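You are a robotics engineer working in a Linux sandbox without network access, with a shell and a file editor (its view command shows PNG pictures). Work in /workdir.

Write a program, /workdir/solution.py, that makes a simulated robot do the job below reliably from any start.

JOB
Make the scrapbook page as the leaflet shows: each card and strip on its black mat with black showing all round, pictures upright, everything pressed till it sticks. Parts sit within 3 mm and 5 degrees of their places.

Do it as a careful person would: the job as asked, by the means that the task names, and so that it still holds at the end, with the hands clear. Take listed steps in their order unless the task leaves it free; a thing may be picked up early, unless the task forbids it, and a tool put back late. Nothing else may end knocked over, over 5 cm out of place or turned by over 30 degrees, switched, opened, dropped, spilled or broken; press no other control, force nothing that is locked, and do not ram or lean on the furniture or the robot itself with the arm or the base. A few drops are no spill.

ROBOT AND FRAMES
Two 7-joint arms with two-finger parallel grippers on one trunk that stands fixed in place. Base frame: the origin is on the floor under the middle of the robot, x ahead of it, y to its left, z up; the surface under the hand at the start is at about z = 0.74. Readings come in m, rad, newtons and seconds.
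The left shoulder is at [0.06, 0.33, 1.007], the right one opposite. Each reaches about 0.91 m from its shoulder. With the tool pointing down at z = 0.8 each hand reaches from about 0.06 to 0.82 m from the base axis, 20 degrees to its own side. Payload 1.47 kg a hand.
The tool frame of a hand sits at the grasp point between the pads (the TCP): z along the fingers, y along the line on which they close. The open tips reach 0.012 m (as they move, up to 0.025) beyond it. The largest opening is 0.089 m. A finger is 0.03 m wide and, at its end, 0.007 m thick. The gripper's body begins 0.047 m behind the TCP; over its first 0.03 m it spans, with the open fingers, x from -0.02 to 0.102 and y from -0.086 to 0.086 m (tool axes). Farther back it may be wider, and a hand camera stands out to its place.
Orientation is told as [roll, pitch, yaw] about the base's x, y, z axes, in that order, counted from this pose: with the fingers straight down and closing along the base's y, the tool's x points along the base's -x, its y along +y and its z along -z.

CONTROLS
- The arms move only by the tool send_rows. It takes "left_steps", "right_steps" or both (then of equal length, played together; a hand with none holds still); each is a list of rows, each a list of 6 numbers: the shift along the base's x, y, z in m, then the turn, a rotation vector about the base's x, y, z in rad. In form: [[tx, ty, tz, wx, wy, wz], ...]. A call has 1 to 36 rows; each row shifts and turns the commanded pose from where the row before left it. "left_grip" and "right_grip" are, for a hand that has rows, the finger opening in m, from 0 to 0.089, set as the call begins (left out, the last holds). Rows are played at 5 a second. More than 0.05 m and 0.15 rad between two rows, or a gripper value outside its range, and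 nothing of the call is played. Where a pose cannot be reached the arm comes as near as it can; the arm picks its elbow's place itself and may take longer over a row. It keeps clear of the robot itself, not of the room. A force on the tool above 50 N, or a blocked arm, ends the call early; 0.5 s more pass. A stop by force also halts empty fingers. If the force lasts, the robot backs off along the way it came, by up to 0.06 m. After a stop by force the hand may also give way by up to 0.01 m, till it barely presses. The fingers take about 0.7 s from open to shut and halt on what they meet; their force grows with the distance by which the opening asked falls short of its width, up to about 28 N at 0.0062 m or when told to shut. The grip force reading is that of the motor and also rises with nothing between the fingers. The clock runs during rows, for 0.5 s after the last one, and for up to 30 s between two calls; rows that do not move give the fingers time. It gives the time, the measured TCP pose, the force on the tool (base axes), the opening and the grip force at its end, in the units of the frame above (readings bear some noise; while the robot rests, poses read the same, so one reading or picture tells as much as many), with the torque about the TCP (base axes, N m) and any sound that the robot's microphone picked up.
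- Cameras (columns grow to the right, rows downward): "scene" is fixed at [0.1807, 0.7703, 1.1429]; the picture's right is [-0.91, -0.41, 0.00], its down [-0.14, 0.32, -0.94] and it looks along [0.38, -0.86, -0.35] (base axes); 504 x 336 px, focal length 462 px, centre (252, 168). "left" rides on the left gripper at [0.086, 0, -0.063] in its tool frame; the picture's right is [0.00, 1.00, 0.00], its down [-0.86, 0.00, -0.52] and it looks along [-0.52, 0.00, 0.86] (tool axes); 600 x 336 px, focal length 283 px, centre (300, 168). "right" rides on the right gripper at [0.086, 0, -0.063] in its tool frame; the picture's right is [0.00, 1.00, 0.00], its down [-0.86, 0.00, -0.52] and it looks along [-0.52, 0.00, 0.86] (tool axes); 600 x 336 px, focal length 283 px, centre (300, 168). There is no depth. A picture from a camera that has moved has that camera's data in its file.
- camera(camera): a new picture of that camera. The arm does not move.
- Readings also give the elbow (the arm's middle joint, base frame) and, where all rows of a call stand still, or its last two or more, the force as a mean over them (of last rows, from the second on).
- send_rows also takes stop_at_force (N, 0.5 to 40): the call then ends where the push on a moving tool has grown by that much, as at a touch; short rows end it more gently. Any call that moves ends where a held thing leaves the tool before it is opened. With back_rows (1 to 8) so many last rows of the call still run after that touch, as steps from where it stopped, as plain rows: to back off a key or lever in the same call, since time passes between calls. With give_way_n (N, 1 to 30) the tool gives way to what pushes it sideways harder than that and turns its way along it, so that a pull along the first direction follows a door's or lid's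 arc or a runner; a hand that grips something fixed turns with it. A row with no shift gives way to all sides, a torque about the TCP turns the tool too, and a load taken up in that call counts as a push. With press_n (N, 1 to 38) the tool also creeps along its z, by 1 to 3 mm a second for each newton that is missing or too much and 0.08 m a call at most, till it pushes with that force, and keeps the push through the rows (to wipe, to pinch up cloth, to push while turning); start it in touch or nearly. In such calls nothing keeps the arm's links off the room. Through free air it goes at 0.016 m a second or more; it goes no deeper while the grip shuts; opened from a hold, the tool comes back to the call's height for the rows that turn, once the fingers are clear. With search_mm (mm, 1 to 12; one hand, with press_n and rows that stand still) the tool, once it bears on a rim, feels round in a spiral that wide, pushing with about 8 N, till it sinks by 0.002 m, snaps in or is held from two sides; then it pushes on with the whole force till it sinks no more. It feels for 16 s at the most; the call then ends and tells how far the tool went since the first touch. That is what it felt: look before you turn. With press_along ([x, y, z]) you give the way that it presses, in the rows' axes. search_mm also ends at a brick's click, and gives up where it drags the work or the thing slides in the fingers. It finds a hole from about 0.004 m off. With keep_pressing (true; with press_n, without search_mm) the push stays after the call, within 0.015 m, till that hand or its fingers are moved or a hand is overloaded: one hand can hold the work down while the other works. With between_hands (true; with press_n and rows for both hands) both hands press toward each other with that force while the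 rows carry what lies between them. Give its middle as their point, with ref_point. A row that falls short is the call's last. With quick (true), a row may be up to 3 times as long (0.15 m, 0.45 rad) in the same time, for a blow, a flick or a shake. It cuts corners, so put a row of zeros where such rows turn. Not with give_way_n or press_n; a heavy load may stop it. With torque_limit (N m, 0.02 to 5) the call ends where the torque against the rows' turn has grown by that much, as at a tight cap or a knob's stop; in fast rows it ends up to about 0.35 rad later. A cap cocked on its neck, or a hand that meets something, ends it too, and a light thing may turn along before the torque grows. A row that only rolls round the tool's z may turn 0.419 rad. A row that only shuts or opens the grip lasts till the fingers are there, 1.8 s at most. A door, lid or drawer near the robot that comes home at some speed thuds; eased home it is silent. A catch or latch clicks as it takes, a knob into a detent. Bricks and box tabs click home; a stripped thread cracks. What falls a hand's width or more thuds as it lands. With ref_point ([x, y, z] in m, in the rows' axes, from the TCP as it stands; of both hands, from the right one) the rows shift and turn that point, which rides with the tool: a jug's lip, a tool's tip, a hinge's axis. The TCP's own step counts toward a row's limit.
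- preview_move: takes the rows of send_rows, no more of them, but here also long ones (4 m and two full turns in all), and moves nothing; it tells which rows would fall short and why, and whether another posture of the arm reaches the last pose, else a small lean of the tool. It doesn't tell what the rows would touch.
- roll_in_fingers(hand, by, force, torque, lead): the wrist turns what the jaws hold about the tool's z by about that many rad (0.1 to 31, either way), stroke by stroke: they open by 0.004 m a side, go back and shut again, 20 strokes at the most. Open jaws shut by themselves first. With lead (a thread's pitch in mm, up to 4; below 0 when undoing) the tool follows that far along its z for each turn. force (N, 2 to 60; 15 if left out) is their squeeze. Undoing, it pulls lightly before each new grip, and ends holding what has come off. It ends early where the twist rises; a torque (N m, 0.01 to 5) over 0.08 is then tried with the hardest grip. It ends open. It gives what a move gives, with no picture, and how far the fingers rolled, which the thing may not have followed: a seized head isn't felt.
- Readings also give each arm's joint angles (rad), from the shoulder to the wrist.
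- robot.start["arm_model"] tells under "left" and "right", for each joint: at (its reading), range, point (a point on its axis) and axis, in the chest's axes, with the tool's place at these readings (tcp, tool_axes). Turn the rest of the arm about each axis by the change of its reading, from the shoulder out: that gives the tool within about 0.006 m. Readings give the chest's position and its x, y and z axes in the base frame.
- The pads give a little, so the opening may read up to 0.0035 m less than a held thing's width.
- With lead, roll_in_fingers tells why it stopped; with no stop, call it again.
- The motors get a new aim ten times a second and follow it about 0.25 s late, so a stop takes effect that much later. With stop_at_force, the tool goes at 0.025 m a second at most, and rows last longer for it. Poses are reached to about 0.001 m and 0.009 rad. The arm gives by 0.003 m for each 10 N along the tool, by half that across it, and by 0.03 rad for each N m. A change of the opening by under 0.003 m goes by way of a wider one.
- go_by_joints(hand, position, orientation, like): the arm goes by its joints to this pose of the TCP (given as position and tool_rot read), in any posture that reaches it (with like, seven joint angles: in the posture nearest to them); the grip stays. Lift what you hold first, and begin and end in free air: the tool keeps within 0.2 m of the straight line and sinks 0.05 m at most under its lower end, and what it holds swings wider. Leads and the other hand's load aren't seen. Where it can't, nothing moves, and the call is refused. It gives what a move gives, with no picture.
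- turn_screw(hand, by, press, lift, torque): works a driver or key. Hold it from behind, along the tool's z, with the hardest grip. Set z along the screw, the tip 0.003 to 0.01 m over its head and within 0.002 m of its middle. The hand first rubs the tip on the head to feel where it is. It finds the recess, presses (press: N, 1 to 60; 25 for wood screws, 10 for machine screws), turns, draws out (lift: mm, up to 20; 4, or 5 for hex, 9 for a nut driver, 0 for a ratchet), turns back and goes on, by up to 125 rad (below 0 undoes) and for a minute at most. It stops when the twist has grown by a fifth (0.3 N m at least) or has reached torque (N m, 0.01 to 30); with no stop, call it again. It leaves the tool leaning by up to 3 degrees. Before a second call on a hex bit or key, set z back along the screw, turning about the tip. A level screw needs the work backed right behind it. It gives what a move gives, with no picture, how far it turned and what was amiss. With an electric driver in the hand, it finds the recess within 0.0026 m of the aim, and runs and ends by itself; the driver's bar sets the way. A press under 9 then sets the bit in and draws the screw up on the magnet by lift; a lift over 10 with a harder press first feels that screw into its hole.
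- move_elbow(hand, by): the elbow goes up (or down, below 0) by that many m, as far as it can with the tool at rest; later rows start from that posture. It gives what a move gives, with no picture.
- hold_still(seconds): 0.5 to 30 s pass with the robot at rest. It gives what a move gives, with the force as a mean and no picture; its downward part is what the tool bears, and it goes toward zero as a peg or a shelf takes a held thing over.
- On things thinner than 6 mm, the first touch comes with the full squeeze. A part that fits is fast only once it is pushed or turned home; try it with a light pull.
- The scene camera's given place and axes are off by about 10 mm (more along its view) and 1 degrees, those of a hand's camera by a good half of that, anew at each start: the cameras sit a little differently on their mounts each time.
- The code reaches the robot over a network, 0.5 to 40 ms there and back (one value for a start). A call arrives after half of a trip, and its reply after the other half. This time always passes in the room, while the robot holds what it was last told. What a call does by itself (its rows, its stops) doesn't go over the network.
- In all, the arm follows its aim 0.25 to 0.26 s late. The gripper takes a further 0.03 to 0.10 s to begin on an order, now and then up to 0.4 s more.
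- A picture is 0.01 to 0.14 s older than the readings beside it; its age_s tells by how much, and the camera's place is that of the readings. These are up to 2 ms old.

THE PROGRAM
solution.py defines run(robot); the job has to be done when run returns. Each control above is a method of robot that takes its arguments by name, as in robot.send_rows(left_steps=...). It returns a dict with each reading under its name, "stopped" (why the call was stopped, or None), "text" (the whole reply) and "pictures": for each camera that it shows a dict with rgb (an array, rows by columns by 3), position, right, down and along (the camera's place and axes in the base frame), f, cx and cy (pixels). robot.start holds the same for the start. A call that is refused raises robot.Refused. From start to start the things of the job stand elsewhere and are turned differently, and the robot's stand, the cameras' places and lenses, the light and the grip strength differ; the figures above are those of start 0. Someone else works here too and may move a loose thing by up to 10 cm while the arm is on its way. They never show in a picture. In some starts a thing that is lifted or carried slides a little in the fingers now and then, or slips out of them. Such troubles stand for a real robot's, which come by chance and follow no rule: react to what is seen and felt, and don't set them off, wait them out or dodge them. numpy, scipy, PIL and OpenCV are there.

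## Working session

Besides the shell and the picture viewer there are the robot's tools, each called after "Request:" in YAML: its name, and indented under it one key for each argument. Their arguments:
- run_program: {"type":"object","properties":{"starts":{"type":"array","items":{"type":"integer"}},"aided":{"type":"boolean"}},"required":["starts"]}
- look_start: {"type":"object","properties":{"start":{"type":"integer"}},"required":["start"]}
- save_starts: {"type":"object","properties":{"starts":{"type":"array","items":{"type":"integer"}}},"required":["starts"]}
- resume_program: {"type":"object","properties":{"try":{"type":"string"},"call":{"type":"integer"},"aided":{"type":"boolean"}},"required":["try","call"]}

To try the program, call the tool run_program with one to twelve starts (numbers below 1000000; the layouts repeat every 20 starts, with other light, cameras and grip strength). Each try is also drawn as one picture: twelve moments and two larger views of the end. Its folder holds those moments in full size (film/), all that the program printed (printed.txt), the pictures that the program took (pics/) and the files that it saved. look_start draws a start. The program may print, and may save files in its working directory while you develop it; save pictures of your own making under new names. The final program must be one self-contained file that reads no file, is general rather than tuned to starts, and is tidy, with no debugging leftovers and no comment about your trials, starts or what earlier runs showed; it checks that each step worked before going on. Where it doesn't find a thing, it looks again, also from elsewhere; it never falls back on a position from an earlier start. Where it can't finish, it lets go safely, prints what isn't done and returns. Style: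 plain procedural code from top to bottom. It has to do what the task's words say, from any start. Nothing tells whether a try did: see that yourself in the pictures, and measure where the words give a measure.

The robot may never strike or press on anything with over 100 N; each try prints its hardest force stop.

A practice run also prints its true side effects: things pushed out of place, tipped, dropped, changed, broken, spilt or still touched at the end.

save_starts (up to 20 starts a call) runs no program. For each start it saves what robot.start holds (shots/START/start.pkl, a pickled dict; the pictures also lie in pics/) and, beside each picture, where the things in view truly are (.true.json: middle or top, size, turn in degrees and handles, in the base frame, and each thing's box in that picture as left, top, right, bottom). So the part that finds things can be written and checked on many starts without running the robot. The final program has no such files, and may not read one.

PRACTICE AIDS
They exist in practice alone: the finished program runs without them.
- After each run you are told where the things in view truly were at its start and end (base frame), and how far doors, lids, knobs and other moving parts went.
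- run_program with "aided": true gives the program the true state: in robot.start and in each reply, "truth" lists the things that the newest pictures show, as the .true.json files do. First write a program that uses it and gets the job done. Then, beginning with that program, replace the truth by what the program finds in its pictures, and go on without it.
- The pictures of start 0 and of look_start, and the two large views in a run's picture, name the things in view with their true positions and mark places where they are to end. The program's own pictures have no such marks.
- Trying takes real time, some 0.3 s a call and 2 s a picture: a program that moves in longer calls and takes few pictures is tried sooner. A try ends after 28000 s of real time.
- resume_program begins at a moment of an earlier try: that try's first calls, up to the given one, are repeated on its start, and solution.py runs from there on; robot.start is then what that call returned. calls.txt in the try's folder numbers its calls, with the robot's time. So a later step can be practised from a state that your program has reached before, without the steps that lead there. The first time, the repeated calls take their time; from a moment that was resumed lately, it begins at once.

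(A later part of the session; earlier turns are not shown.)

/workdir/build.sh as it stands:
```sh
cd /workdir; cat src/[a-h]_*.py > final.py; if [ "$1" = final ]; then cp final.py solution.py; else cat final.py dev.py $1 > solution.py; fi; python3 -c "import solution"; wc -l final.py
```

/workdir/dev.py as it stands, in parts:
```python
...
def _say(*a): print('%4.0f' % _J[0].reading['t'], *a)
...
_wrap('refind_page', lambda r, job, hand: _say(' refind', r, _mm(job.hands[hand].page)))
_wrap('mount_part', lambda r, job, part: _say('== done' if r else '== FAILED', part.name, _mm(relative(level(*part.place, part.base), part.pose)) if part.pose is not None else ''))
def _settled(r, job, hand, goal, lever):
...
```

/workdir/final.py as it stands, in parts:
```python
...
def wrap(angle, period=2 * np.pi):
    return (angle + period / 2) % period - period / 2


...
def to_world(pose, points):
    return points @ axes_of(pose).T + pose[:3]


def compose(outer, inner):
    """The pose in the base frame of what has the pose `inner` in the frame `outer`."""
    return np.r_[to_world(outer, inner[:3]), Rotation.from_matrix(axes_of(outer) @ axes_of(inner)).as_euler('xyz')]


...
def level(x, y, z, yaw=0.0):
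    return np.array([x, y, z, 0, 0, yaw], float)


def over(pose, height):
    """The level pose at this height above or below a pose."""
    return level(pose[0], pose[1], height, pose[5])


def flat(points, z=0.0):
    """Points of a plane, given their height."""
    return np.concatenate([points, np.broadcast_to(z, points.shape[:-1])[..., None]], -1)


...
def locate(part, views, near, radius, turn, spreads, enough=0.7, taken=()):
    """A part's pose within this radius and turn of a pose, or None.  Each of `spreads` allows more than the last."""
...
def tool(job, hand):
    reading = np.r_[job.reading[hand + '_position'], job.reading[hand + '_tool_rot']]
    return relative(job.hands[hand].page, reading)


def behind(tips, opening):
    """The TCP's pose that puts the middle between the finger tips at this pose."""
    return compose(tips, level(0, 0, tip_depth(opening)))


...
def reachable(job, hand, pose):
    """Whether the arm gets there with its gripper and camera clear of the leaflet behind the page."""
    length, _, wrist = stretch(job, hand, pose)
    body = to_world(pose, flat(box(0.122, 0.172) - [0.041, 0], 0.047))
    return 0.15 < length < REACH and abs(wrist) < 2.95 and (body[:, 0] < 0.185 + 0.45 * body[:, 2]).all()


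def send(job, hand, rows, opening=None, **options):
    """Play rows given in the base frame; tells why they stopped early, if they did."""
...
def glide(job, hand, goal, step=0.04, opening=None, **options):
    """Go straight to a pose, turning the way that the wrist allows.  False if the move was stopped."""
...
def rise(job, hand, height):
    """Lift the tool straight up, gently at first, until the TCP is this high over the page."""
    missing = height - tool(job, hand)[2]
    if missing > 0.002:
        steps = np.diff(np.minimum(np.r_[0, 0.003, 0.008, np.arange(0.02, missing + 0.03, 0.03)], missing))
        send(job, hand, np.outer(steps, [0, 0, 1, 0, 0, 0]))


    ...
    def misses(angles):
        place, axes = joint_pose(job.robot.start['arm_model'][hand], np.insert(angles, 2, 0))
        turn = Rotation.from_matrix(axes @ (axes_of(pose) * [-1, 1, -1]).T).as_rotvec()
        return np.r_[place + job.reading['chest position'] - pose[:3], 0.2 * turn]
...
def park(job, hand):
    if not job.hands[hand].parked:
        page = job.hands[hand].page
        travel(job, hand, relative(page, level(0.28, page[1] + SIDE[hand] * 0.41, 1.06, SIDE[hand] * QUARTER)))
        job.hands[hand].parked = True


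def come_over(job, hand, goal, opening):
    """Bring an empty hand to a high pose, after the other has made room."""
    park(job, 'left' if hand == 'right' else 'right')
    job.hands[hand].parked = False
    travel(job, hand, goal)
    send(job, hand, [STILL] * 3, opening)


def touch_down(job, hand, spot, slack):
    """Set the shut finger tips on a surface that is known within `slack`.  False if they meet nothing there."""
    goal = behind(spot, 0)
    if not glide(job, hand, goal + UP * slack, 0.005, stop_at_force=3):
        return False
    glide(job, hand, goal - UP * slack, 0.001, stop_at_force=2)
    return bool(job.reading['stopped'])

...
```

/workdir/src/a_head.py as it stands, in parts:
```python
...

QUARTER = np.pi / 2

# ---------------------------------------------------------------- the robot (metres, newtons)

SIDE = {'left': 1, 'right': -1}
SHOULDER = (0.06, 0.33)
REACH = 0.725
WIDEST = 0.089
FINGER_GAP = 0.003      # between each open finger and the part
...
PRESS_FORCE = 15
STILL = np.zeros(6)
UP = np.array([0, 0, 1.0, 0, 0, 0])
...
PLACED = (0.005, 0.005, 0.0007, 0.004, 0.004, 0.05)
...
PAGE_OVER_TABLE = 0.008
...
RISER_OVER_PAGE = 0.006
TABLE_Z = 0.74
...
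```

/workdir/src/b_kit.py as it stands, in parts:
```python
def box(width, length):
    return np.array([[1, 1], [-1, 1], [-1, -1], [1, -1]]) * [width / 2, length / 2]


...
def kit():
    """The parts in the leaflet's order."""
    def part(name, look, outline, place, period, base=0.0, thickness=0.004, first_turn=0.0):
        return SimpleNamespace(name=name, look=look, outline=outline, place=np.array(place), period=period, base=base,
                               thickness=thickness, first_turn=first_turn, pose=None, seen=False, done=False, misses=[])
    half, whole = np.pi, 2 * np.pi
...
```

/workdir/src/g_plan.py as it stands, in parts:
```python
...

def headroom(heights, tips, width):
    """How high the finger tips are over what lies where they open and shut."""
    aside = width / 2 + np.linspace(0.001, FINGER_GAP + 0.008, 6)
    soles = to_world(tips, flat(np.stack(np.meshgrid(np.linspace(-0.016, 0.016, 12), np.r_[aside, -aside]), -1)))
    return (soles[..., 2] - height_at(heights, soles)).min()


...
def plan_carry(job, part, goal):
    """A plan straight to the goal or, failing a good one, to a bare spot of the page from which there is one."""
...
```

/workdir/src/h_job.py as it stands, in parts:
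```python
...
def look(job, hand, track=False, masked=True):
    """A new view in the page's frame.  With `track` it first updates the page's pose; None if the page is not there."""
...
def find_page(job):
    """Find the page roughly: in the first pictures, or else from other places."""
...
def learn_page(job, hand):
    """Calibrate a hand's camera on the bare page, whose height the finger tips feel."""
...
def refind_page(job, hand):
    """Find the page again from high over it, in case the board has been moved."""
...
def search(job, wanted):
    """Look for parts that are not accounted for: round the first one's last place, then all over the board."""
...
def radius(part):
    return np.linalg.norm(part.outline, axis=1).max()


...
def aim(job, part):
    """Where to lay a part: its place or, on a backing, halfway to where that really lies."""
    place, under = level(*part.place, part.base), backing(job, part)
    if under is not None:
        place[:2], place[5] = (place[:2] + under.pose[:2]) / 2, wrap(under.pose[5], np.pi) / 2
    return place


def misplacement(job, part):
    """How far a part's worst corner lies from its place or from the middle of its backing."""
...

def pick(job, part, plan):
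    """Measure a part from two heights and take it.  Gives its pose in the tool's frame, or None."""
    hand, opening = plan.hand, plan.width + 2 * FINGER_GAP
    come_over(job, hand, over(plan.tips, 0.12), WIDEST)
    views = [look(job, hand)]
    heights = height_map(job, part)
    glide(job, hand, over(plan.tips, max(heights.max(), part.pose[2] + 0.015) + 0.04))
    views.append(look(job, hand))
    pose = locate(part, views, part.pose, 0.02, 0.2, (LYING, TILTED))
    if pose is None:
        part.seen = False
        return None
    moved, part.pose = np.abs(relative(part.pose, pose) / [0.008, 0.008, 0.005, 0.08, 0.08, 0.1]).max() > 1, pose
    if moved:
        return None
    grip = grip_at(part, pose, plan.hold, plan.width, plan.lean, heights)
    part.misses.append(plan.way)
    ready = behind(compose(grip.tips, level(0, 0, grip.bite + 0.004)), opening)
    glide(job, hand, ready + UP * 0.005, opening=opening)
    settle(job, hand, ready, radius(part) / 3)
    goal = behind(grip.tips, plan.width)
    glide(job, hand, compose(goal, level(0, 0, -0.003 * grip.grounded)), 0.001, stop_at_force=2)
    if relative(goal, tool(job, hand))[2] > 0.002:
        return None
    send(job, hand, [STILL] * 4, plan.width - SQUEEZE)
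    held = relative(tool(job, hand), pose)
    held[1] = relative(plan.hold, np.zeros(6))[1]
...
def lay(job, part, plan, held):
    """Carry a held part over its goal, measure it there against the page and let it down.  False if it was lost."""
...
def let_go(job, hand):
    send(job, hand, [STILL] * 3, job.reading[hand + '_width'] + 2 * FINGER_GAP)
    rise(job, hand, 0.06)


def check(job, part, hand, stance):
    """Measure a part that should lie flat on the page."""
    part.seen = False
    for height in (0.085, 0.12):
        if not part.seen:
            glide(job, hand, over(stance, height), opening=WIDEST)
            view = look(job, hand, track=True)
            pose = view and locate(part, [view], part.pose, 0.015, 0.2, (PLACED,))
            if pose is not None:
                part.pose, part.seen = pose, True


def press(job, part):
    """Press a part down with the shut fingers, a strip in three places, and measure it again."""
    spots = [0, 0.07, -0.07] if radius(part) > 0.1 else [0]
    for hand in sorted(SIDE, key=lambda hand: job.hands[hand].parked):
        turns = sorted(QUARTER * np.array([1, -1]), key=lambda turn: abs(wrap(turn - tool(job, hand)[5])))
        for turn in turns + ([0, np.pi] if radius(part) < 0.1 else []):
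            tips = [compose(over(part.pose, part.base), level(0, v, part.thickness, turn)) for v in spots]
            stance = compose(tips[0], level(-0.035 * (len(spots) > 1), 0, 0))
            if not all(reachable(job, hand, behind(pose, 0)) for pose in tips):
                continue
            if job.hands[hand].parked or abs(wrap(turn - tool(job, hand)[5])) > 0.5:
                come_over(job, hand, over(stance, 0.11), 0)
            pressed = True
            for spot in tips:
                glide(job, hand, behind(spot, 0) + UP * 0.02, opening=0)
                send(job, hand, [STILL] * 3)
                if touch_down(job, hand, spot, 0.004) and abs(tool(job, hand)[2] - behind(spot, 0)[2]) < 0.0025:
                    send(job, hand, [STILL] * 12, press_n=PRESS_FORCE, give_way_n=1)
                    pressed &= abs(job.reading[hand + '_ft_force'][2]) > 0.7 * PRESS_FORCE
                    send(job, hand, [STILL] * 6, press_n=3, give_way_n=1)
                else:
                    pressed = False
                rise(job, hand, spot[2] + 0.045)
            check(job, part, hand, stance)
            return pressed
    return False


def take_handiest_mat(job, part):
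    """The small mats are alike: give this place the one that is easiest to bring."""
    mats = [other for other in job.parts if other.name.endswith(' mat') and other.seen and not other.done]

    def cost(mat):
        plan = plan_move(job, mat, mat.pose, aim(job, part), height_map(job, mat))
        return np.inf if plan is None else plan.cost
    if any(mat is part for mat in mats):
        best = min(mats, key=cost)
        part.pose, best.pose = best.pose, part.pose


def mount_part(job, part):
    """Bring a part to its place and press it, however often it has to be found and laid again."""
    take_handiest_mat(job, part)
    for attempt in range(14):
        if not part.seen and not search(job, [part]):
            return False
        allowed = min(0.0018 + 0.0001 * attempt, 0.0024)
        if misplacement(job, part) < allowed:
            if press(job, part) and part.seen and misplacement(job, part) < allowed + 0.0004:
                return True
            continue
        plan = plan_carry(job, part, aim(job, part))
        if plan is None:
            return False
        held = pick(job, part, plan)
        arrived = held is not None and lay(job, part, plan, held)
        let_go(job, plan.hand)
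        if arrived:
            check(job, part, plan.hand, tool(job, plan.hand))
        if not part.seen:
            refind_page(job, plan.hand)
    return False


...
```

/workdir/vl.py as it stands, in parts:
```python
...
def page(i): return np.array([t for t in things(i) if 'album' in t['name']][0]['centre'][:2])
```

Request:
resume_program:
  try: "023_start7"
  call: 828

```text
start 7: the program ran to its end; ended at 1382 s after 215 calls; force stops 0; side effects: none; picture: runs/031_start7/film.png
truly, at the start (base frame, m): thin black strip middle [0.62, 0.335, 0.756], turned 0.0 degrees; orange pattern strip middle [0.62, 0.28, 0.756], turned 0.0 degrees; small black mat middle [0.695, -0.242, 0.756], turned -90.0 degrees; small beach print middle [0.695, -0.128, 0.756], turned -90.0 degrees; small black mat middle [0.585, -0.242, 0.756], turned -90.0 degrees; motto card middle [0.585, -0.128, 0.756], turned -90.0 degrees; small black mat middle [0.475, -0.242, 0.756], turned -90.0 degrees; small hills print middle [0.475, -0.128, 0.756], turned -90.0 degrees; broad black strip middle [0.62, 0.464, 0.756], turned 0.0 degrees; grey marbled band middle [0.62, 0.396, 0.756], turned 0.0 degrees; gold chipboard star middle [0.462, 0.295, 0.757], turned -90.0 degrees; brown chipboard compass middle [0.46, 0.365, 0.756], turned -90.0 degrees; red chipboard aeroplane middle [0.46, 0.435, 0.757], turned -90.0 degrees; polka-dot album page middle [0.58, 0.09, 0.747], turned -90.0 degrees; pink project board middle [0.58, 0.09, 0.747], turned -90.0 degrees
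truly, at the end (base frame, m): thin black strip middle [0.666, 0.089, 0.75], turned -90.0 degrees; orange pattern strip middle [0.666, 0.09, 0.754], turned -90.0 degrees; small black mat middle [0.598, -0.006, 0.75], turned -90.0 degrees; small beach print middle [0.587, 0.186, 0.754], turned -91.0 degrees; small black mat middle [0.591, 0.09, 0.75], turned -90.0 degrees; motto card middle [0.592, 0.09, 0.754], turned -90.0 degrees; small black mat middle [0.587, 0.186, 0.75], turned -90.0 degrees; small hills print middle [0.595, -0.004, 0.754], turned -90.0 degrees; broad black strip middle [0.513, 0.088, 0.75], turned -90.0 degrees; grey marbled band middle [0.513, 0.088, 0.754], turned -90.0 degrees; gold chipboard star middle [0.462, 0.295, 0.757], turned -90.0 degrees; brown chipboard compass middle [0.456, 0.323, 0.756], turned -12.0 degrees; red chipboard aeroplane middle [0.708, -0.026, 0.75], turned -89.0 degrees
end
```

```bash
cd /workdir; grep -v "settle True\|measure" $(ls -d runs/* | tail -1)/out.txt | cut -c1-200
```

```text
1127    settle False  [-0.6 -1.1  2.7  0.1]
broke right mat
1132   #1 check hills print [ 11.1 -94.3   4.3   0.1  -0.    0.2] | 
1132  check hills print True off 1.4
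1139    touch True -0.4
1142    pressing [0.5, -0.1, 15.4]
1147   #2 check hills print [ 11.1 -94.4   4.4   0.1   0.    0.2] | 
1147  check hills print True off 1.4
DRAG right mat          left room 1.6  PAGE 0.7  part on page 0.1  (finger 1.4, z 0.7 2.9, F [0.7 1.1 3.4])
DRAG right mat          left room 1.2  PAGE 0.4  part on page 3.1  (finger 2.3, z 0.6 0.3, F [-0.7 -0.2 -0.4])
broke left mat
1218   #8 check beach print [ 9.5 96.3  4.4 -0.1  0.  -0.6] | 
1218  check beach print True off 2.8
DRAG left mat           left room 1.3  PAGE -0.2  part on page nan  (finger 3.8, z 1.1 0.9, F [ 0.6 -0.7 -0.1])
1258    settle False  [ 0.4 -0.1  2.1 -0. ]
DRAG left mat           left room 1.4  PAGE -0.0  part on page nan  (finger 2.8, z 2.9 2.4, F [-0.5  1.  -0.5])
broke broad black strip
1292   #14 check grey band [-70.3  -2.7   4.2   0.1   0.   -0. ] | 
1292  check grey band True off 2.8
1298    touch True -0.3
1302    pressing [-0.4, 0.4, 14.6]
1310    touch True -0.3
1313    pressing [-0.9, 0.5, 16.7]
1322    touch True -0.3
1325    pressing [0.0, -0.6, 15.4]
1330   #15 check grey band [-70.3  -2.3   3.8  -0.    0.    0. ] | 
1330  check grey band True off 2.3
DRAG broad black strip  left room 1.3  PAGE 0.0  part on page nan  (finger 3.6, z 0.9 3.3, F [-3.1  0.7  4.9])
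DRAG broad black strip  left room 1.2  PAGE 1.3  part on page nan  (finger 3.2, z 1.0 -0.1, F [0.3 0.6 1. ])
end
```

```bash
cd /workdir; python3 - <<'EOF'
def sub(f,a,b):
    s=open(f).read(); assert s.count(a)==1,(f,a,s.count(a)); open(f,'w').write(s.replace(a,b))
s=open('src/h_job.py').read()
a=s.index('def check(job, part, hand, stance):'); b=s.index('def take_handiest_mat')
s=s[:a]+'''def check(job, part, hand, stance):
    """Measure a part that should lie flat on the page."""
    part.seen = False
    for height in (0.085, 0.12):
        if not part.seen:
            glide(job, hand, over(stance, height), opening=WIDEST)
            view = look(job, hand, track=True)
            pose = view and locate(part, [view], part.pose, 0.015, 0.2, (PLACED,))
            if pose is not None:
                part.pose, part.seen = pose, True


def stand_over(job, part):
    """Bring a hand over a part at its place.  Gives the hand, its pose for looking and the spots to press."""
    long = radius(part) > 0.1
    for hand in sorted(SIDE, key=lambda hand: job.hands[hand].parked):
        turns = sorted([QUARTER, -QUARTER], key=lambda turn: abs(wrap(turn - tool(job, hand)[5])))
        for turn in turns + ([] if long else [0, np.pi]):
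            spots = [compose(over(part.pose, part.base), level(0, v, part.thickness, turn))
                     for v in ([0, 0.07, -0.07, 0] if long else [0])]
            stance = compose(spots[0], level(-0.035 * long, 0, 0))
            if all(reachable(job, hand, behind(spot, 0)) for spot in spots):
                if job.hands[hand].parked or abs(wrap(turn - tool(job, hand)[5])) > 0.5:
                    come_over(job, hand, over(stance, 0.11), WIDEST)
                return hand, stance, spots
    raise GiveUp(f'no hand reaches the {part.name}')


def press(job, part):
    """Press a part down with the shut fingers, a strip along its length, and measure it again."""
    hand, stance, spots = stand_over(job, part)
    pressed = True
    for spot in spots:
        glide(job, hand, behind(spot, 0) + UP * 0.02, opening=0)
        send(job, hand, [STILL] * 3)
        pressed &= touch_down(job, hand, spot, 0.004) and abs(tool(job, hand)[2] - behind(spot, 0)[2]) < 0.0025
        if pressed:
            send(job, hand, [STILL] * 12, press_n=PRESS_FORCE, give_way_n=1)
            pressed = job.reading[hand + '_ft_force'][2] > 0.7 * PRESS_FORCE
            send(job, hand, [STILL] * 6, press_n=3, give_way_n=1)
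        rise(job, hand, spot[2] + 0.045)
    check(job, part, hand, stance)
    return pressed


'''+s[b:]
a=s.index('def mount_part(job, part):')
s=s[:a]+'''def mount_part(job, part, allowed):
    """Bring a part to its place and press it, however often it has to be found and laid again."""
    part.done = False
    for attempt in range(16):
        if not part.seen and not search(job, [part]):
            raise GiveUp(f'the {part.name} is nowhere to be seen')
        limit = max(allowed, min(allowed + 0.0001 * attempt, 0.0024))
        if misplacement(job, part) < limit:
            if press(job, part) and part.seen and misplacement(job, part) < limit + 0.0004:
                part.pose, part.done, part.brushed = over(part.pose, part.base), True, False
                return
            continue
        plan = plan_carry(job, part, aim(job, part))
        if plan is None:
            raise GiveUp(f'no hand can take the {part.name} to its place')
        held = pick(job, part, plan)
        arrived = held is not None and lay(job, part, plan, held)
        let_go(job, plan.hand)
        if arrived:
            check(job, part, plan.hand, tool(job, plan.hand))
        if not part.seen:
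            refind_page(job, plan.hand)
    raise GiveUp(f'the {part.name} will not stay in its place')


# ---------------------------------------------------------------- the job

def make_page(job):
    if not find_page(job) or not all(learn_page(job, hand) for hand in SIDE):
        raise GiveUp('the page cannot be made out')
    search(job, job.parts)
    job.risers = [to_world(over(part.pose, RISER_OVER_PAGE), flat(box(*np.ptp(part.outline, axis=0) * [0.45, 0.7])))
                  for part in job.parts if part.seen]
    for part in job.parts:
        take_handiest_mat(job, part)
        mount_part(job, part, 0.0018)
    # Look the page over.  Pressing a card or band again also presses the black part under it.
    for part in job.parts:
        if part.look != 'black':
            check(job, part, *stand_over(job, part)[:2])
            if part.brushed or not part.seen or misplacement(job, part) > 0.0032:
                mount_part(job, part, 0.0026)


def clear_hands(job):
    """Set down whatever is still held, and take both hands away from the page."""
    for hand in sorted(SIDE, key=lambda hand: job.hands[hand].parked):
        if job.reading[hand + '_width'] > 0.01 and job.reading[hand + '_finger_force'] > 5:
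            glide(job, hand, over(tool(job, hand), 0), 0.003, stop_at_force=3)
            let_go(job, hand)
        park(job, hand)


def run(robot):
    hands = {hand: SimpleNamespace(page=level(0.48, 0, TABLE_Z + PAGE_OVER_TABLE), mount=np.zeros(7), mosaic=None,
                                   parked=False) for hand in SIDE}
    job = SimpleNamespace(robot=robot, reading=robot.start, hands=hands, parts=kit(), risers=[])
    try:
        make_page(job)
    except (GiveUp, robot.Refused) as trouble:
        print('Stopped:', trouble)
    clear_hands(job)
    missing = [part.name for part in job.parts if not part.done]
    print('Not done: ' + ', '.join(missing) if missing else 'The page is finished.')
'''
open('src/h_job.py','w').write(s)
sub('src/h_job.py','''    part.misses.append(plan.way)
''','''    part.misses.append(plan.way)
    note_brushed(job, part, grip.tips, plan.width)
''')
sub('src/h_job.py','''def pick(job, part, plan):''','''def note_brushed(job, part, tips, width):
    """Mark the finished parts that the fingers may loosen in taking a stray part, to press them again later."""
    soles = finger_soles(tips, width).reshape(-1, 3)
    for other in job.parts:
        if other.done and (other.place != part.place).any():
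            outline = np.float32(to_world(other.pose, flat(other.outline))[:, :2] * 1000)
            if max(cv2.pointPolygonTest(outline, (x, y), True) for x, y, _ in soles * 1000) > -4:
                for layer in job.parts:
                    layer.brushed |= (layer.place == other.place).all()


def pick(job, part, plan):''')
sub('src/g_plan.py','''def headroom(heights, tips, width):
    """How high the finger tips are over what lies where they open and shut."""
    aside = width / 2 + np.linspace(0.001, FINGER_GAP + 0.008, 6)
    soles = to_world(tips, flat(np.stack(np.meshgrid(np.linspace(-0.016, 0.016, 12), np.r_[aside, -aside]), -1)))
''','''def finger_soles(tips, width):
    """Points of the two patches over which the finger tips open and shut on a part of this width."""
    aside = width / 2 + np.linspace(0.001, FINGER_GAP + 0.008, 6)
    return to_world(tips, flat(np.stack(np.meshgrid(np.linspace(-0.016, 0.016, 12), np.r_[aside, -aside]), -1)))


def headroom(heights, tips, width):
    """How high the finger tips are over what lies where they open and shut."""
    soles = finger_soles(tips, width)
''')
sub('src/b_kit.py',"pose=None, seen=False, done=False, misses=[])","pose=None, misses=[],\n                               seen=False, done=False, brushed=False)")
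sub('src/a_head.py','''QUARTER = np.pi / 2
''','''QUARTER = np.pi / 2


class GiveUp(Exception):
    """The job cannot be taken further."""

''')
sub('dev.py',"lambda r, job, part: _say('== done' if r else '== FAILED', part.name,","lambda r, job, part, allowed: _say('== done', part.name,")
EOF
cat > sm.py <<'EOF'
"""short summary of runs"""
import sys,glob,re
for r in sys.argv[1:]:
  for d in sorted(glob.glob(f'/workdir/runs/{r}*')):
    L=open(d+'/out.txt').read().split('\n'); print('=====',d.split('/')[-1])
    print('  offs:',*[l.split('off ')[1] for l,n in zip(L,L[1:]) if ' check ' in l and 'off ' in l and '== done' in n],'| final:',*[l.split('off ')[1] for l in L[max([i for i,l in enumerate(L) if '== done star' in l][:1] or [len(L)]):] if ' check ' in l and 'off ' in l])
    for i,l in enumerate(L):
        bad=re.search(r'None|FAILED|LOST|STOP|SOUND|SHORT|TRACKED|False|Stopped|Not done|Error|finished|refind|DRAG|learn',l) or (' check ' in l and 'off ' in l and float(l.split('off ')[1])>1.8 and float(l.split('off ')[1])<100) or (' plan ' in l and 'True)' in l)
        if ' plan ' in l and not 'True)' in l: bad='None' in l
        if bad: print(l[:170].replace('np.float64',''))
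EOF
sh build.sh
```

```text
1050 final.py
```

Request:
run_program:
  starts: [0,3,8,12]
  aided: true

```text
start 0: the program ran to its end; ended at 510 s after 321 calls; force stops 0; side effects: lay band mat is still touched; picture: runs/032_start0/film.png
truly, at the start (base frame, m): thin black strip middle [0.62, 0.185, 0.756], turned 0.0 degrees; orange pattern strip middle [0.62, 0.13, 0.756], turned 0.0 degrees; small black mat middle [0.695, -0.392, 0.756], turned -90.0 degrees; small beach print middle [0.695, -0.278, 0.756], turned -90.0 degrees; small black mat middle [0.585, -0.392, 0.756], turned -90.0 degrees; motto card middle [0.585, -0.278, 0.756], turned -90.0 degrees; small black mat middle [0.475, -0.392, 0.756], turned -90.0 degrees; small hills print middle [0.475, -0.278, 0.756], turned -90.0 degrees; broad black strip middle [0.62, 0.314, 0.756], turned 0.0 degrees; grey marbled band middle [0.62, 0.246, 0.756], turned 0.0 degrees; gold chipboard star middle [0.462, 0.145, 0.757], turned -90.0 degrees; brown chipboard compass middle [0.46, 0.215, 0.756], turned -90.0 degrees; red chipboard aeroplane middle [0.46, 0.285, 0.757], turned -90.0 degrees; polka-dot album page middle [0.58, -0.06, 0.747], turned -90.0 degrees; pink project board middle [0.58, -0.06, 0.747], turned -90.0 degrees; scrapbook page leaflet middle [0.896, -0.152, 0.873], turned -83.0 degrees
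truly, at the end (base frame, m): thin black strip middle [0.62, 0.185, 0.756], turned 0.0 degrees; orange pattern strip middle [0.62, 0.13, 0.756], turned 0.0 degrees; small black mat middle [0.59, -0.154, 0.75], turned -91.0 degrees; small beach print middle [0.695, -0.278, 0.756], turned -90.0 degrees; small black mat middle [0.59, 0.034, 0.75], turned -91.0 degrees; motto card middle [0.585, -0.278, 0.756], turned -90.0 degrees; small black mat middle [0.591, -0.059, 0.75], turned -91.0 degrees; small hills print middle [0.475, -0.278, 0.756], turned -90.0 degrees; broad black strip middle [0.328, 0.349, 1.045], turned -94.0 degrees; grey marbled band middle [0.62, 0.246, 0.756], turned 0.0 degrees; gold chipboard star middle [0.462, 0.145, 0.757], turned -90.0 degrees; brown chipboard compass middle [0.46, 0.215, 0.756], turned -90.0 degrees; red chipboard aeroplane middle [0.46, 0.285, 0.757], turned -90.0 degrees
Not done: broad black strip, thin black strip, beach print, motto card, hills print, grey band, orange strip, aeroplane, compass, star

start 3: the program ran to its end; ended at 980 s after 713 calls; force stops 0; side effects: none; picture: runs/032_start3/film.png
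truly, at the start (base frame, m): thin black strip middle [0.62, 0.285, 0.756], turned 0.0 degrees; orange pattern strip middle [0.62, 0.23, 0.756], turned 0.0 degrees; small black mat middle [0.695, -0.292, 0.756], turned -90.0 degrees; small beach print middle [0.695, -0.178, 0.756], turned -90.0 degrees; small black mat middle [0.585, -0.292, 0.756], turned -90.0 degrees; motto card middle [0.585, -0.178, 0.756], turned -90.0 degrees; small black mat middle [0.475, -0.292, 0.756], turned -90.0 degrees; small hills print middle [0.475, -0.178, 0.756], turned -90.0 degrees; broad black strip middle [0.62, 0.414, 0.756], turned 0.0 degrees; grey marbled band middle [0.62, 0.346, 0.756], turned 0.0 degrees; gold chipboard star middle [0.462, 0.245, 0.757], turned -90.0 degrees; brown chipboard compass middle [0.46, 0.315, 0.756], turned -90.0 degrees; red chipboard aeroplane middle [0.46, 0.385, 0.757], turned -90.0 degrees; polka-dot album page middle [0.58, 0.04, 0.747], turned -90.0 degrees; pink project board middle [0.58, 0.04, 0.747], turned -90.0 degrees
truly, at the end (base frame, m): thin black strip middle [0.666, 0.039, 0.75], turned -90.0 degrees; orange pattern strip middle [0.667, 0.04, 0.754], turned -90.0 degrees; small black mat middle [0.59, -0.053, 0.75], turned -90.0 degrees; small beach print middle [0.591, 0.133, 0.754], turned -90.0 degrees; small black mat middle [0.591, 0.039, 0.75], turned -90.0 degrees; motto card middle [0.59, 0.039, 0.754], turned -90.0 degrees; small black mat middle [0.591, 0.134, 0.75], turned -90.0 degrees; small hills print middle [0.592, -0.054, 0.754], turned -90.0 degrees; broad black strip middle [0.511, 0.04, 0.75], turned -90.0 degrees; grey marbled band middle [0.511, 0.04, 0.754], turned -90.0 degrees; gold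 chipboard star middle [0.462, 0.245, 0.757], turned -90.0 degrees; brown chipboard compass middle [0.46, 0.315, 0.756], turned -90.0 degrees; red chipboard aeroplane middle [0.544, 0.013, 0.754], turned -78.0 degrees
Not done: aeroplane, compass, star

start 8: the program ran to its end; ended at 1052 s after 767 calls; force stops 0; side effects: none; picture: runs/032_start8/film.png
truly, at the start (base frame, m): thin black strip middle [0.42, 0.335, 0.756], turned 0.0 degrees; orange pattern strip middle [0.42, 0.28, 0.756], turned 0.0 degrees; small black mat middle [0.495, -0.242, 0.756], turned -90.0 degrees; small beach print middle [0.495, -0.128, 0.756], turned -90.0 degrees; small black mat middle [0.385, -0.242, 0.756], turned -90.0 degrees; motto card middle [0.385, -0.128, 0.756], turned -90.0 degrees; small black mat middle [0.275, -0.242, 0.756], turned -90.0 degrees; small hills print middle [0.275, -0.128, 0.756], turned -90.0 degrees; broad black strip middle [0.42, 0.464, 0.756], turned 0.0 degrees; grey marbled band middle [0.42, 0.396, 0.756], turned 0.0 degrees; gold chipboard star middle [0.262, 0.295, 0.757], turned -90.0 degrees; brown chipboard compass middle [0.26, 0.365, 0.756], turned -90.0 degrees; polka-dot album page middle [0.38, 0.09, 0.747], turned -90.0 degrees; pink project board middle [0.38, 0.09, 0.747], turned -90.0 degrees; scrapbook page leaflet middle [0.695, 0.121, 0.873], turned -100.0 degrees
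truly, at the end (base frame, m): thin black strip middle [0.467, 0.09, 0.75], turned -90.0 degrees; orange pattern strip middle [0.466, 0.09, 0.754], turned -90.0 degrees; small black mat middle [0.39, -0.004, 0.75], turned -91.0 degrees; small beach print middle [0.391, 0.184, 0.754], turned -91.0 degrees; small black mat middle [0.391, 0.091, 0.75], turned -89.0 degrees; motto card middle [0.392, 0.091, 0.754], turned -90.0 degrees; small black mat middle [0.391, 0.184, 0.75], turned -90.0 degrees; small hills print middle [0.39, -0.003, 0.754], turned -91.0 degrees; broad black strip middle [0.31, 0.09, 0.75], turned -90.0 degrees; grey marbled band middle [0.31, 0.089, 0.754], turned -90.0 degrees; gold chipboard star middle [0.258, -0.02, 0.751], turned -90.0 degrees; brown chipboard compass middle [0.256, 0.199, 0.75], turned -89.0 degrees; red chipboard aeroplane middle [0.506, -0.025, 0.75], turned -90.0 degrees
The page is finished.

start 12: the program ran to its end; ended at 1086 s after 793 calls; force stops 0; side effects: none; picture: runs/032_start12/film.png
truly, at the start (base frame, m): thin black strip middle [0.52, 0.185, 0.756], turned 0.0 degrees; orange pattern strip middle [0.52, 0.13, 0.756], turned 0.0 degrees; small black mat middle [0.595, -0.392, 0.756], turned -90.0 degrees; small beach print middle [0.595, -0.278, 0.756], turned -90.0 degrees; small black mat middle [0.485, -0.392, 0.756], turned -90.0 degrees; motto card middle [0.485, -0.278, 0.756], turned -90.0 degrees; small black mat middle [0.375, -0.392, 0.756], turned -90.0 degrees; small hills print middle [0.375, -0.278, 0.756], turned -90.0 degrees; broad black strip middle [0.52, 0.314, 0.756], turned 0.0 degrees; grey marbled band middle [0.52, 0.246, 0.756], turned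 0.0 degrees; gold chipboard star middle [0.362, 0.145, 0.757], turned -90.0 degrees; brown chipboard compass middle [0.36, 0.215, 0.756], turned -90.0 degrees; red chipboard aeroplane middle [0.36, 0.285, 0.757], turned -90.0 degrees; polka-dot album page middle [0.48, -0.06, 0.747], turned -90.0 degrees; pink project board middle [0.48, -0.06, 0.747], turned -90.0 degrees; scrapbook page leaflet middle [0.81, -0.024, 0.873], turned -92.0 degrees
truly, at the end (base frame, m): thin black strip middle [0.567, -0.06, 0.75], turned -90.0 degrees; orange pattern strip middle [0.567, -0.059, 0.754], turned -90.0 degrees; small black mat middle [0.491, -0.153, 0.75], turned -90.0 degrees; small beach print middle [0.492, 0.034, 0.754], turned -90.0 degrees; small black mat middle [0.491, 0.035, 0.75], turned -90.0 degrees; motto card middle [0.491, -0.059, 0.754], turned -90.0 degrees; small black mat middle [0.491, -0.059, 0.75], turned -90.0 degrees; small hills print middle [0.492, -0.154, 0.754], turned -90.0 degrees; broad black strip middle [0.41, -0.06, 0.75], turned -90.0 degrees; grey marbled band middle [0.411, -0.059, 0.754], turned -90.0 degrees; gold chipboard star middle [0.36, -0.169, 0.75], turned -89.0 degrees; brown chipboard compass middle [0.357, 0.05, 0.75], turned -92.0 degrees; red chipboard aeroplane middle [0.608, -0.174, 0.75], turned -89.0 degrees
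The page is finished.
```

```bash
cd /workdir; python3 sm.py 032
```

```text
===== 032_start0
  offs: 1.6 1.4 0.9 | final:
  31 learn left True [-0.1 -5.5 -5.6 -1.2  5.4 -0.1 -0.8] [579.7 -59.  747.9  -0.    0.    0.1]
  68 learn right True [ 5.3 -1.6 -1.6 -8.8 -4.2  1.3 -0.9] [580.9 -60.  747.9   0.    0.   -0.1]
 376   #30 check broad black strip None | [-24. -34.  69.   0.] tilt 10
 379   #31 check broad black strip None | [-22. -33. 103.   0.] tilt 10
 379  check broad black strip False off 1.6
Stopped: the broad black strip is nowhere to be seen
Not done: broad black strip, thin black strip, beach print, motto card, hills print, grey band, orange strip, aeroplane, compass, star
===== 032_start12
  offs: 0.2 0.6 0.5 1.0 0.4 1.6 0.9 1.0 1.2 0.6 0.8 1.3 1.7 | final: 1.6 1.1 1.0 1.2 0.8 0.6 1.1 1.7
  33 learn left True [-5.1 -0.5  2.9 -3.2 -1.4 -0.8  0.2] [480.7 -60.4 747.9   0.   -0.   -0.1]
  69 learn right True [ -4.5  -0.5 -10.4 -15.7  -1.1  -0.4   0.9] [478.7 -60.3 748.2   0.    0.    0.1]
 402  PICK FAILED 0.0357 0.1 None
 568    STOP stopped in row 4 (right hand): the held thing left the tool; [ 10.3   3.1  35.2   0.2  -0.2 -90. ]
 568  LOST [10.4  2.1 -0. ] tip z 12.3 [-0.1, 0.7, 0.6]
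 574  refind True [479.2 -60.3 748.2   0.    0.    0.1]
 874    TRAVEL SHORT [-120.3  345.   120.     0.     0.    -0.1] [-122.8  346.4  124.2   -0.2    0.1    0.1]
The page is finished.
===== 032_start3
  offs: 0.3 0.9 0.9 0.9 0.4 0.7 1.1 1.5 0.7 1.3 | final:
  30 learn left True [  5.3  -2.3  -1.6  11.9  13.4 -11.    0.6] [580.2  40.8 748.   -0.    0.   -0.1]
  66 learn right True [ 0.7  2.9 -0.6 -4.8 -1.9 -5.3 -1. ] [580.7  38.9 747.9  -0.    0.    0. ]
 402  check thin black strip True off 2.3
 623  check hills print True off 2.1
 901  PICK FAILED 0.0332 0.1 None
 910  refind True [581.6  38.  747.9   0.    0.    0. ]
 948    STOP stopped in row 5 (right hand): the held thing left the tool; [-12.7 -33.6  47.8  -0.5  -0.1  -1. ]
 948  LOST [-13.7 -33.7  -0.8] tip z 23.6 [0.9, -2.0, 0.5]
 956  refind True [581.5  38.5 747.9   0.    0.   -0. ]
 968  plan aeroplane None
Stopped: no hand can take the aeroplane to its place
Not done: aeroplane, compass, star
===== 032_start8
  offs: 0.8 1.1 1.3 1.3 0.3 1.8 2.0 1.5 1.5 0.5 1.1 1.4 0.6 | final: 1.8 2.0 1.5 1.7 0.6 1.0 1.4 0.6
  33 learn left True [  2.5  -2.2 -13.8  -6.1 -12.    3.2   0.6] [379.2  90.3 747.8   0.    0.   -0.1]
  70 learn right True [-0.9 -5.1 -0.2 -2.9  5.1 12.4 -2.6] [380.4  91.  748.    0.    0.   -0.1]
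 555  check motto card True off 2.0
 922  PICK FAILED 0.0421 0.0 None
 961  check star True off 2.4
1022  check motto card True off 2.0
The page is finished.
```

```bash
cd /workdir; ls; wc -l src/*; cat src/a_head.py src/b_kit.py
```

```text
aided.py
an0.py
an1.py
an2.py
an3.py
an4.py
build.sh
cal.pkl
dev.py
dots.pkl
dots_code.py
ev.py
final.py
l2.py
lg.py
lib0.py
mkmos.py
mkset.py
mos.pkl
page.npy
pics
runs
set.pkl
sh.sh
shots
sm.py
solution.py
src
start0
t1.py
t10.py
t11.py
t12.py
t13.py
t2.py
t3.py
t4.py
t5.py
t6.py
t7.py
t8.py
t9.py
v
vl.py
x1.py
xlib.py
xpush.py
xpush2.py
xpush3.py
   56 src/a_head.py
   41 src/b_kit.py
  166 src/c_geometry.py
  110 src/d_page.py
  104 src/e_parts.py
  119 src/f_arms.py
   99 src/g_plan.py
  355 src/h_job.py
 1050 total
"""Make the scrapbook page of the leaflet.

The program finds the page, calibrates both hand cameras on it, and then takes the parts in the leaflet's order:
find, pick, measure over the place, set down, check, press, check again.

A pose is [x, y, z, roll, pitch, yaw] in the base frame.  On the page, u points to the top of the page and v to its
left.  A part's own axes are u and v as it lies on the finished page, with z = 0 at its underside.
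"""
from types import SimpleNamespace

import cv2
import numpy as np
from scipy import ndimage
from scipy.optimize import least_squares
from scipy.spatial.transform import Rotation

QUARTER = np.pi / 2


class GiveUp(Exception):
    """The job cannot be taken further."""


# ---------------------------------------------------------------- the robot (metres, newtons)

SIDE = {'left': 1, 'right': -1}
SHOULDER = (0.06, 0.33)
REACH = 0.725
WIDEST = 0.089
FINGER_GAP = 0.003      # between each open finger and the part
FULL_BITE = 0.0065      # how far below a part's top edge the tips should grip
SQUEEZE = 0.008         # how much less than a part's width the fingers are told
TOUCH_SINK = 0.0003     # how far the tips give at a light touch
PRESS_FORCE = 15
STILL = np.zeros(6)
UP = np.array([0, 0, 1.0, 0, 0, 0])
# How far a part's pose may differ from a guess, in each of its six numbers.
PLACED = (0.005, 0.005, 0.0007, 0.004, 0.004, 0.05)
LYING = (0.005, 0.005, 0.004, 0.004, 0.004, 0.05)
TILTED = (0.01, 0.01, 0.008, 0.2, 0.2, 0.1)
HELD = (0.005, 0.005, 0.001, 0.03, 0.03, 0.05)

# ---------------------------------------------------------------- the kit and the leaflet (metres)

PAGE_SIZE = 0.305
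BOARD_SIZE = (0.33, 0.80)
PAGE_OVER_TABLE = 0.008
BOARD_UNDER_PAGE = 0.002
RISER_OVER_PAGE = 0.006
TABLE_Z = 0.74
# The white guide boxes printed on the page: u, v, width, length.
GUIDES = [(0.086, 0, 0.028, 0.209), (-0.070, 0, 0.040, 0.209)] + [(0.010, v, 0.056, 0.081) for v in (0.094, 0, -0.094)]
FENCE = np.array([(153, 153), (153, 126), (159, 126), (159, 159), (126, 159), (126, 153)]) / 1000
RESTING_PLACES = [(-0.070, 0), (-0.122, 0), (-0.132, 0.04), (-0.132, -0.04)]
MAP_HALF = 600


def box(width, length):
    return np.array([[1, 1], [-1, 1], [-1, -1], [1, -1]]) * [width / 2, length / 2]


def ring(radii):
    angles = 2 * np.pi * np.arange(len(radii)) / len(radii)
    return np.c_[np.cos(angles), np.sin(angles)] * np.array(radii)[:, None]


HALF_PLANE = np.array([(1.8, -17), (2.6, -4.8), (19.3, 5.8), (19.3, 8.3), (2.3, 1.6), (1.9, 14.3), (8, 18.3), (8, 20.3)])
AEROPLANE = np.vstack([(0, -20.5), HALF_PLANE, (0, 19), HALF_PLANE[::-1] * [-1, 1]]) / 1000

# Patches of a card that tell which it is and which way up (u, v, half sizes), and their colours on each card.
CARD_PROBES = [(0.016, 0, 0.005, 0.03), (-0.018, 0, 0.004, 0.03), (0.0145, -0.0305, 0.002, 0.002),
               (-0.0145, -0.0305, 0.002, 0.002)]
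CARD_COLOURS = {'beach print': [-0.25, 0.21, 0.08, -0.19, -0.26, 0.23, -0.33, -0.04],
                'motto card': [-0.05, -0.06, -0.09, -0.07, 0.11, -0.24, 0.11, -0.24],
                'hills print': [-0.05, 0.06, -0.15, -0.55, -0.07, 0.08, -0.16, -0.27]}


def kit():
    """The parts in the leaflet's order."""
    def part(name, look, outline, place, period, base=0.0, thickness=0.004, first_turn=0.0):
        return SimpleNamespace(name=name, look=look, outline=outline, place=np.array(place), period=period, base=base,
                               thickness=thickness, first_turn=first_turn, pose=None, misses=[],
                               seen=False, done=False, brushed=False)
    half, whole = np.pi, 2 * np.pi
    return [part('left mat', 'black', box(0.058, 0.083), (0.010, 0.094), half),
            part('middle mat', 'black', box(0.058, 0.083), (0.010, 0), half),
            part('right mat', 'black', box(0.058, 0.083), (0.010, -0.094), half),
            part('broad black strip', 'black', box(0.042, 0.211), (-0.070, 0), half, first_turn=QUARTER),
            part('thin black strip', 'black', box(0.030, 0.211), (0.086, 0), half, first_turn=QUARTER),
            part('beach print', 'card', box(0.051, 0.076), (0.010, 0.094), whole, 0.004),
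            part('motto card', 'card', box(0.051, 0.076), (0.010, 0), whole, 0.004),
            part('hills print', 'card', box(0.051, 0.076), (0.010, -0.094), whole, 0.004),
            part('grey band', 'grey', box(0.035, 0.204), (-0.070, 0), half, 0.004, first_turn=QUARTER),
            part('orange strip', 'orange', box(0.023, 0.204), (0.086, 0), half, 0.004, first_turn=QUARTER),
            part('aeroplane', 'red', AEROPLANE, (0.127, -0.1146), whole, thickness=0.005),
            part('compass', 'tan', ring([0.018] * 20), (-0.124, 0.110), QUARTER),
            part('star', 'gold', ring([0.020, 0.010] * 5), (-0.124, -0.110), whole / 5, thickness=0.005)]
```

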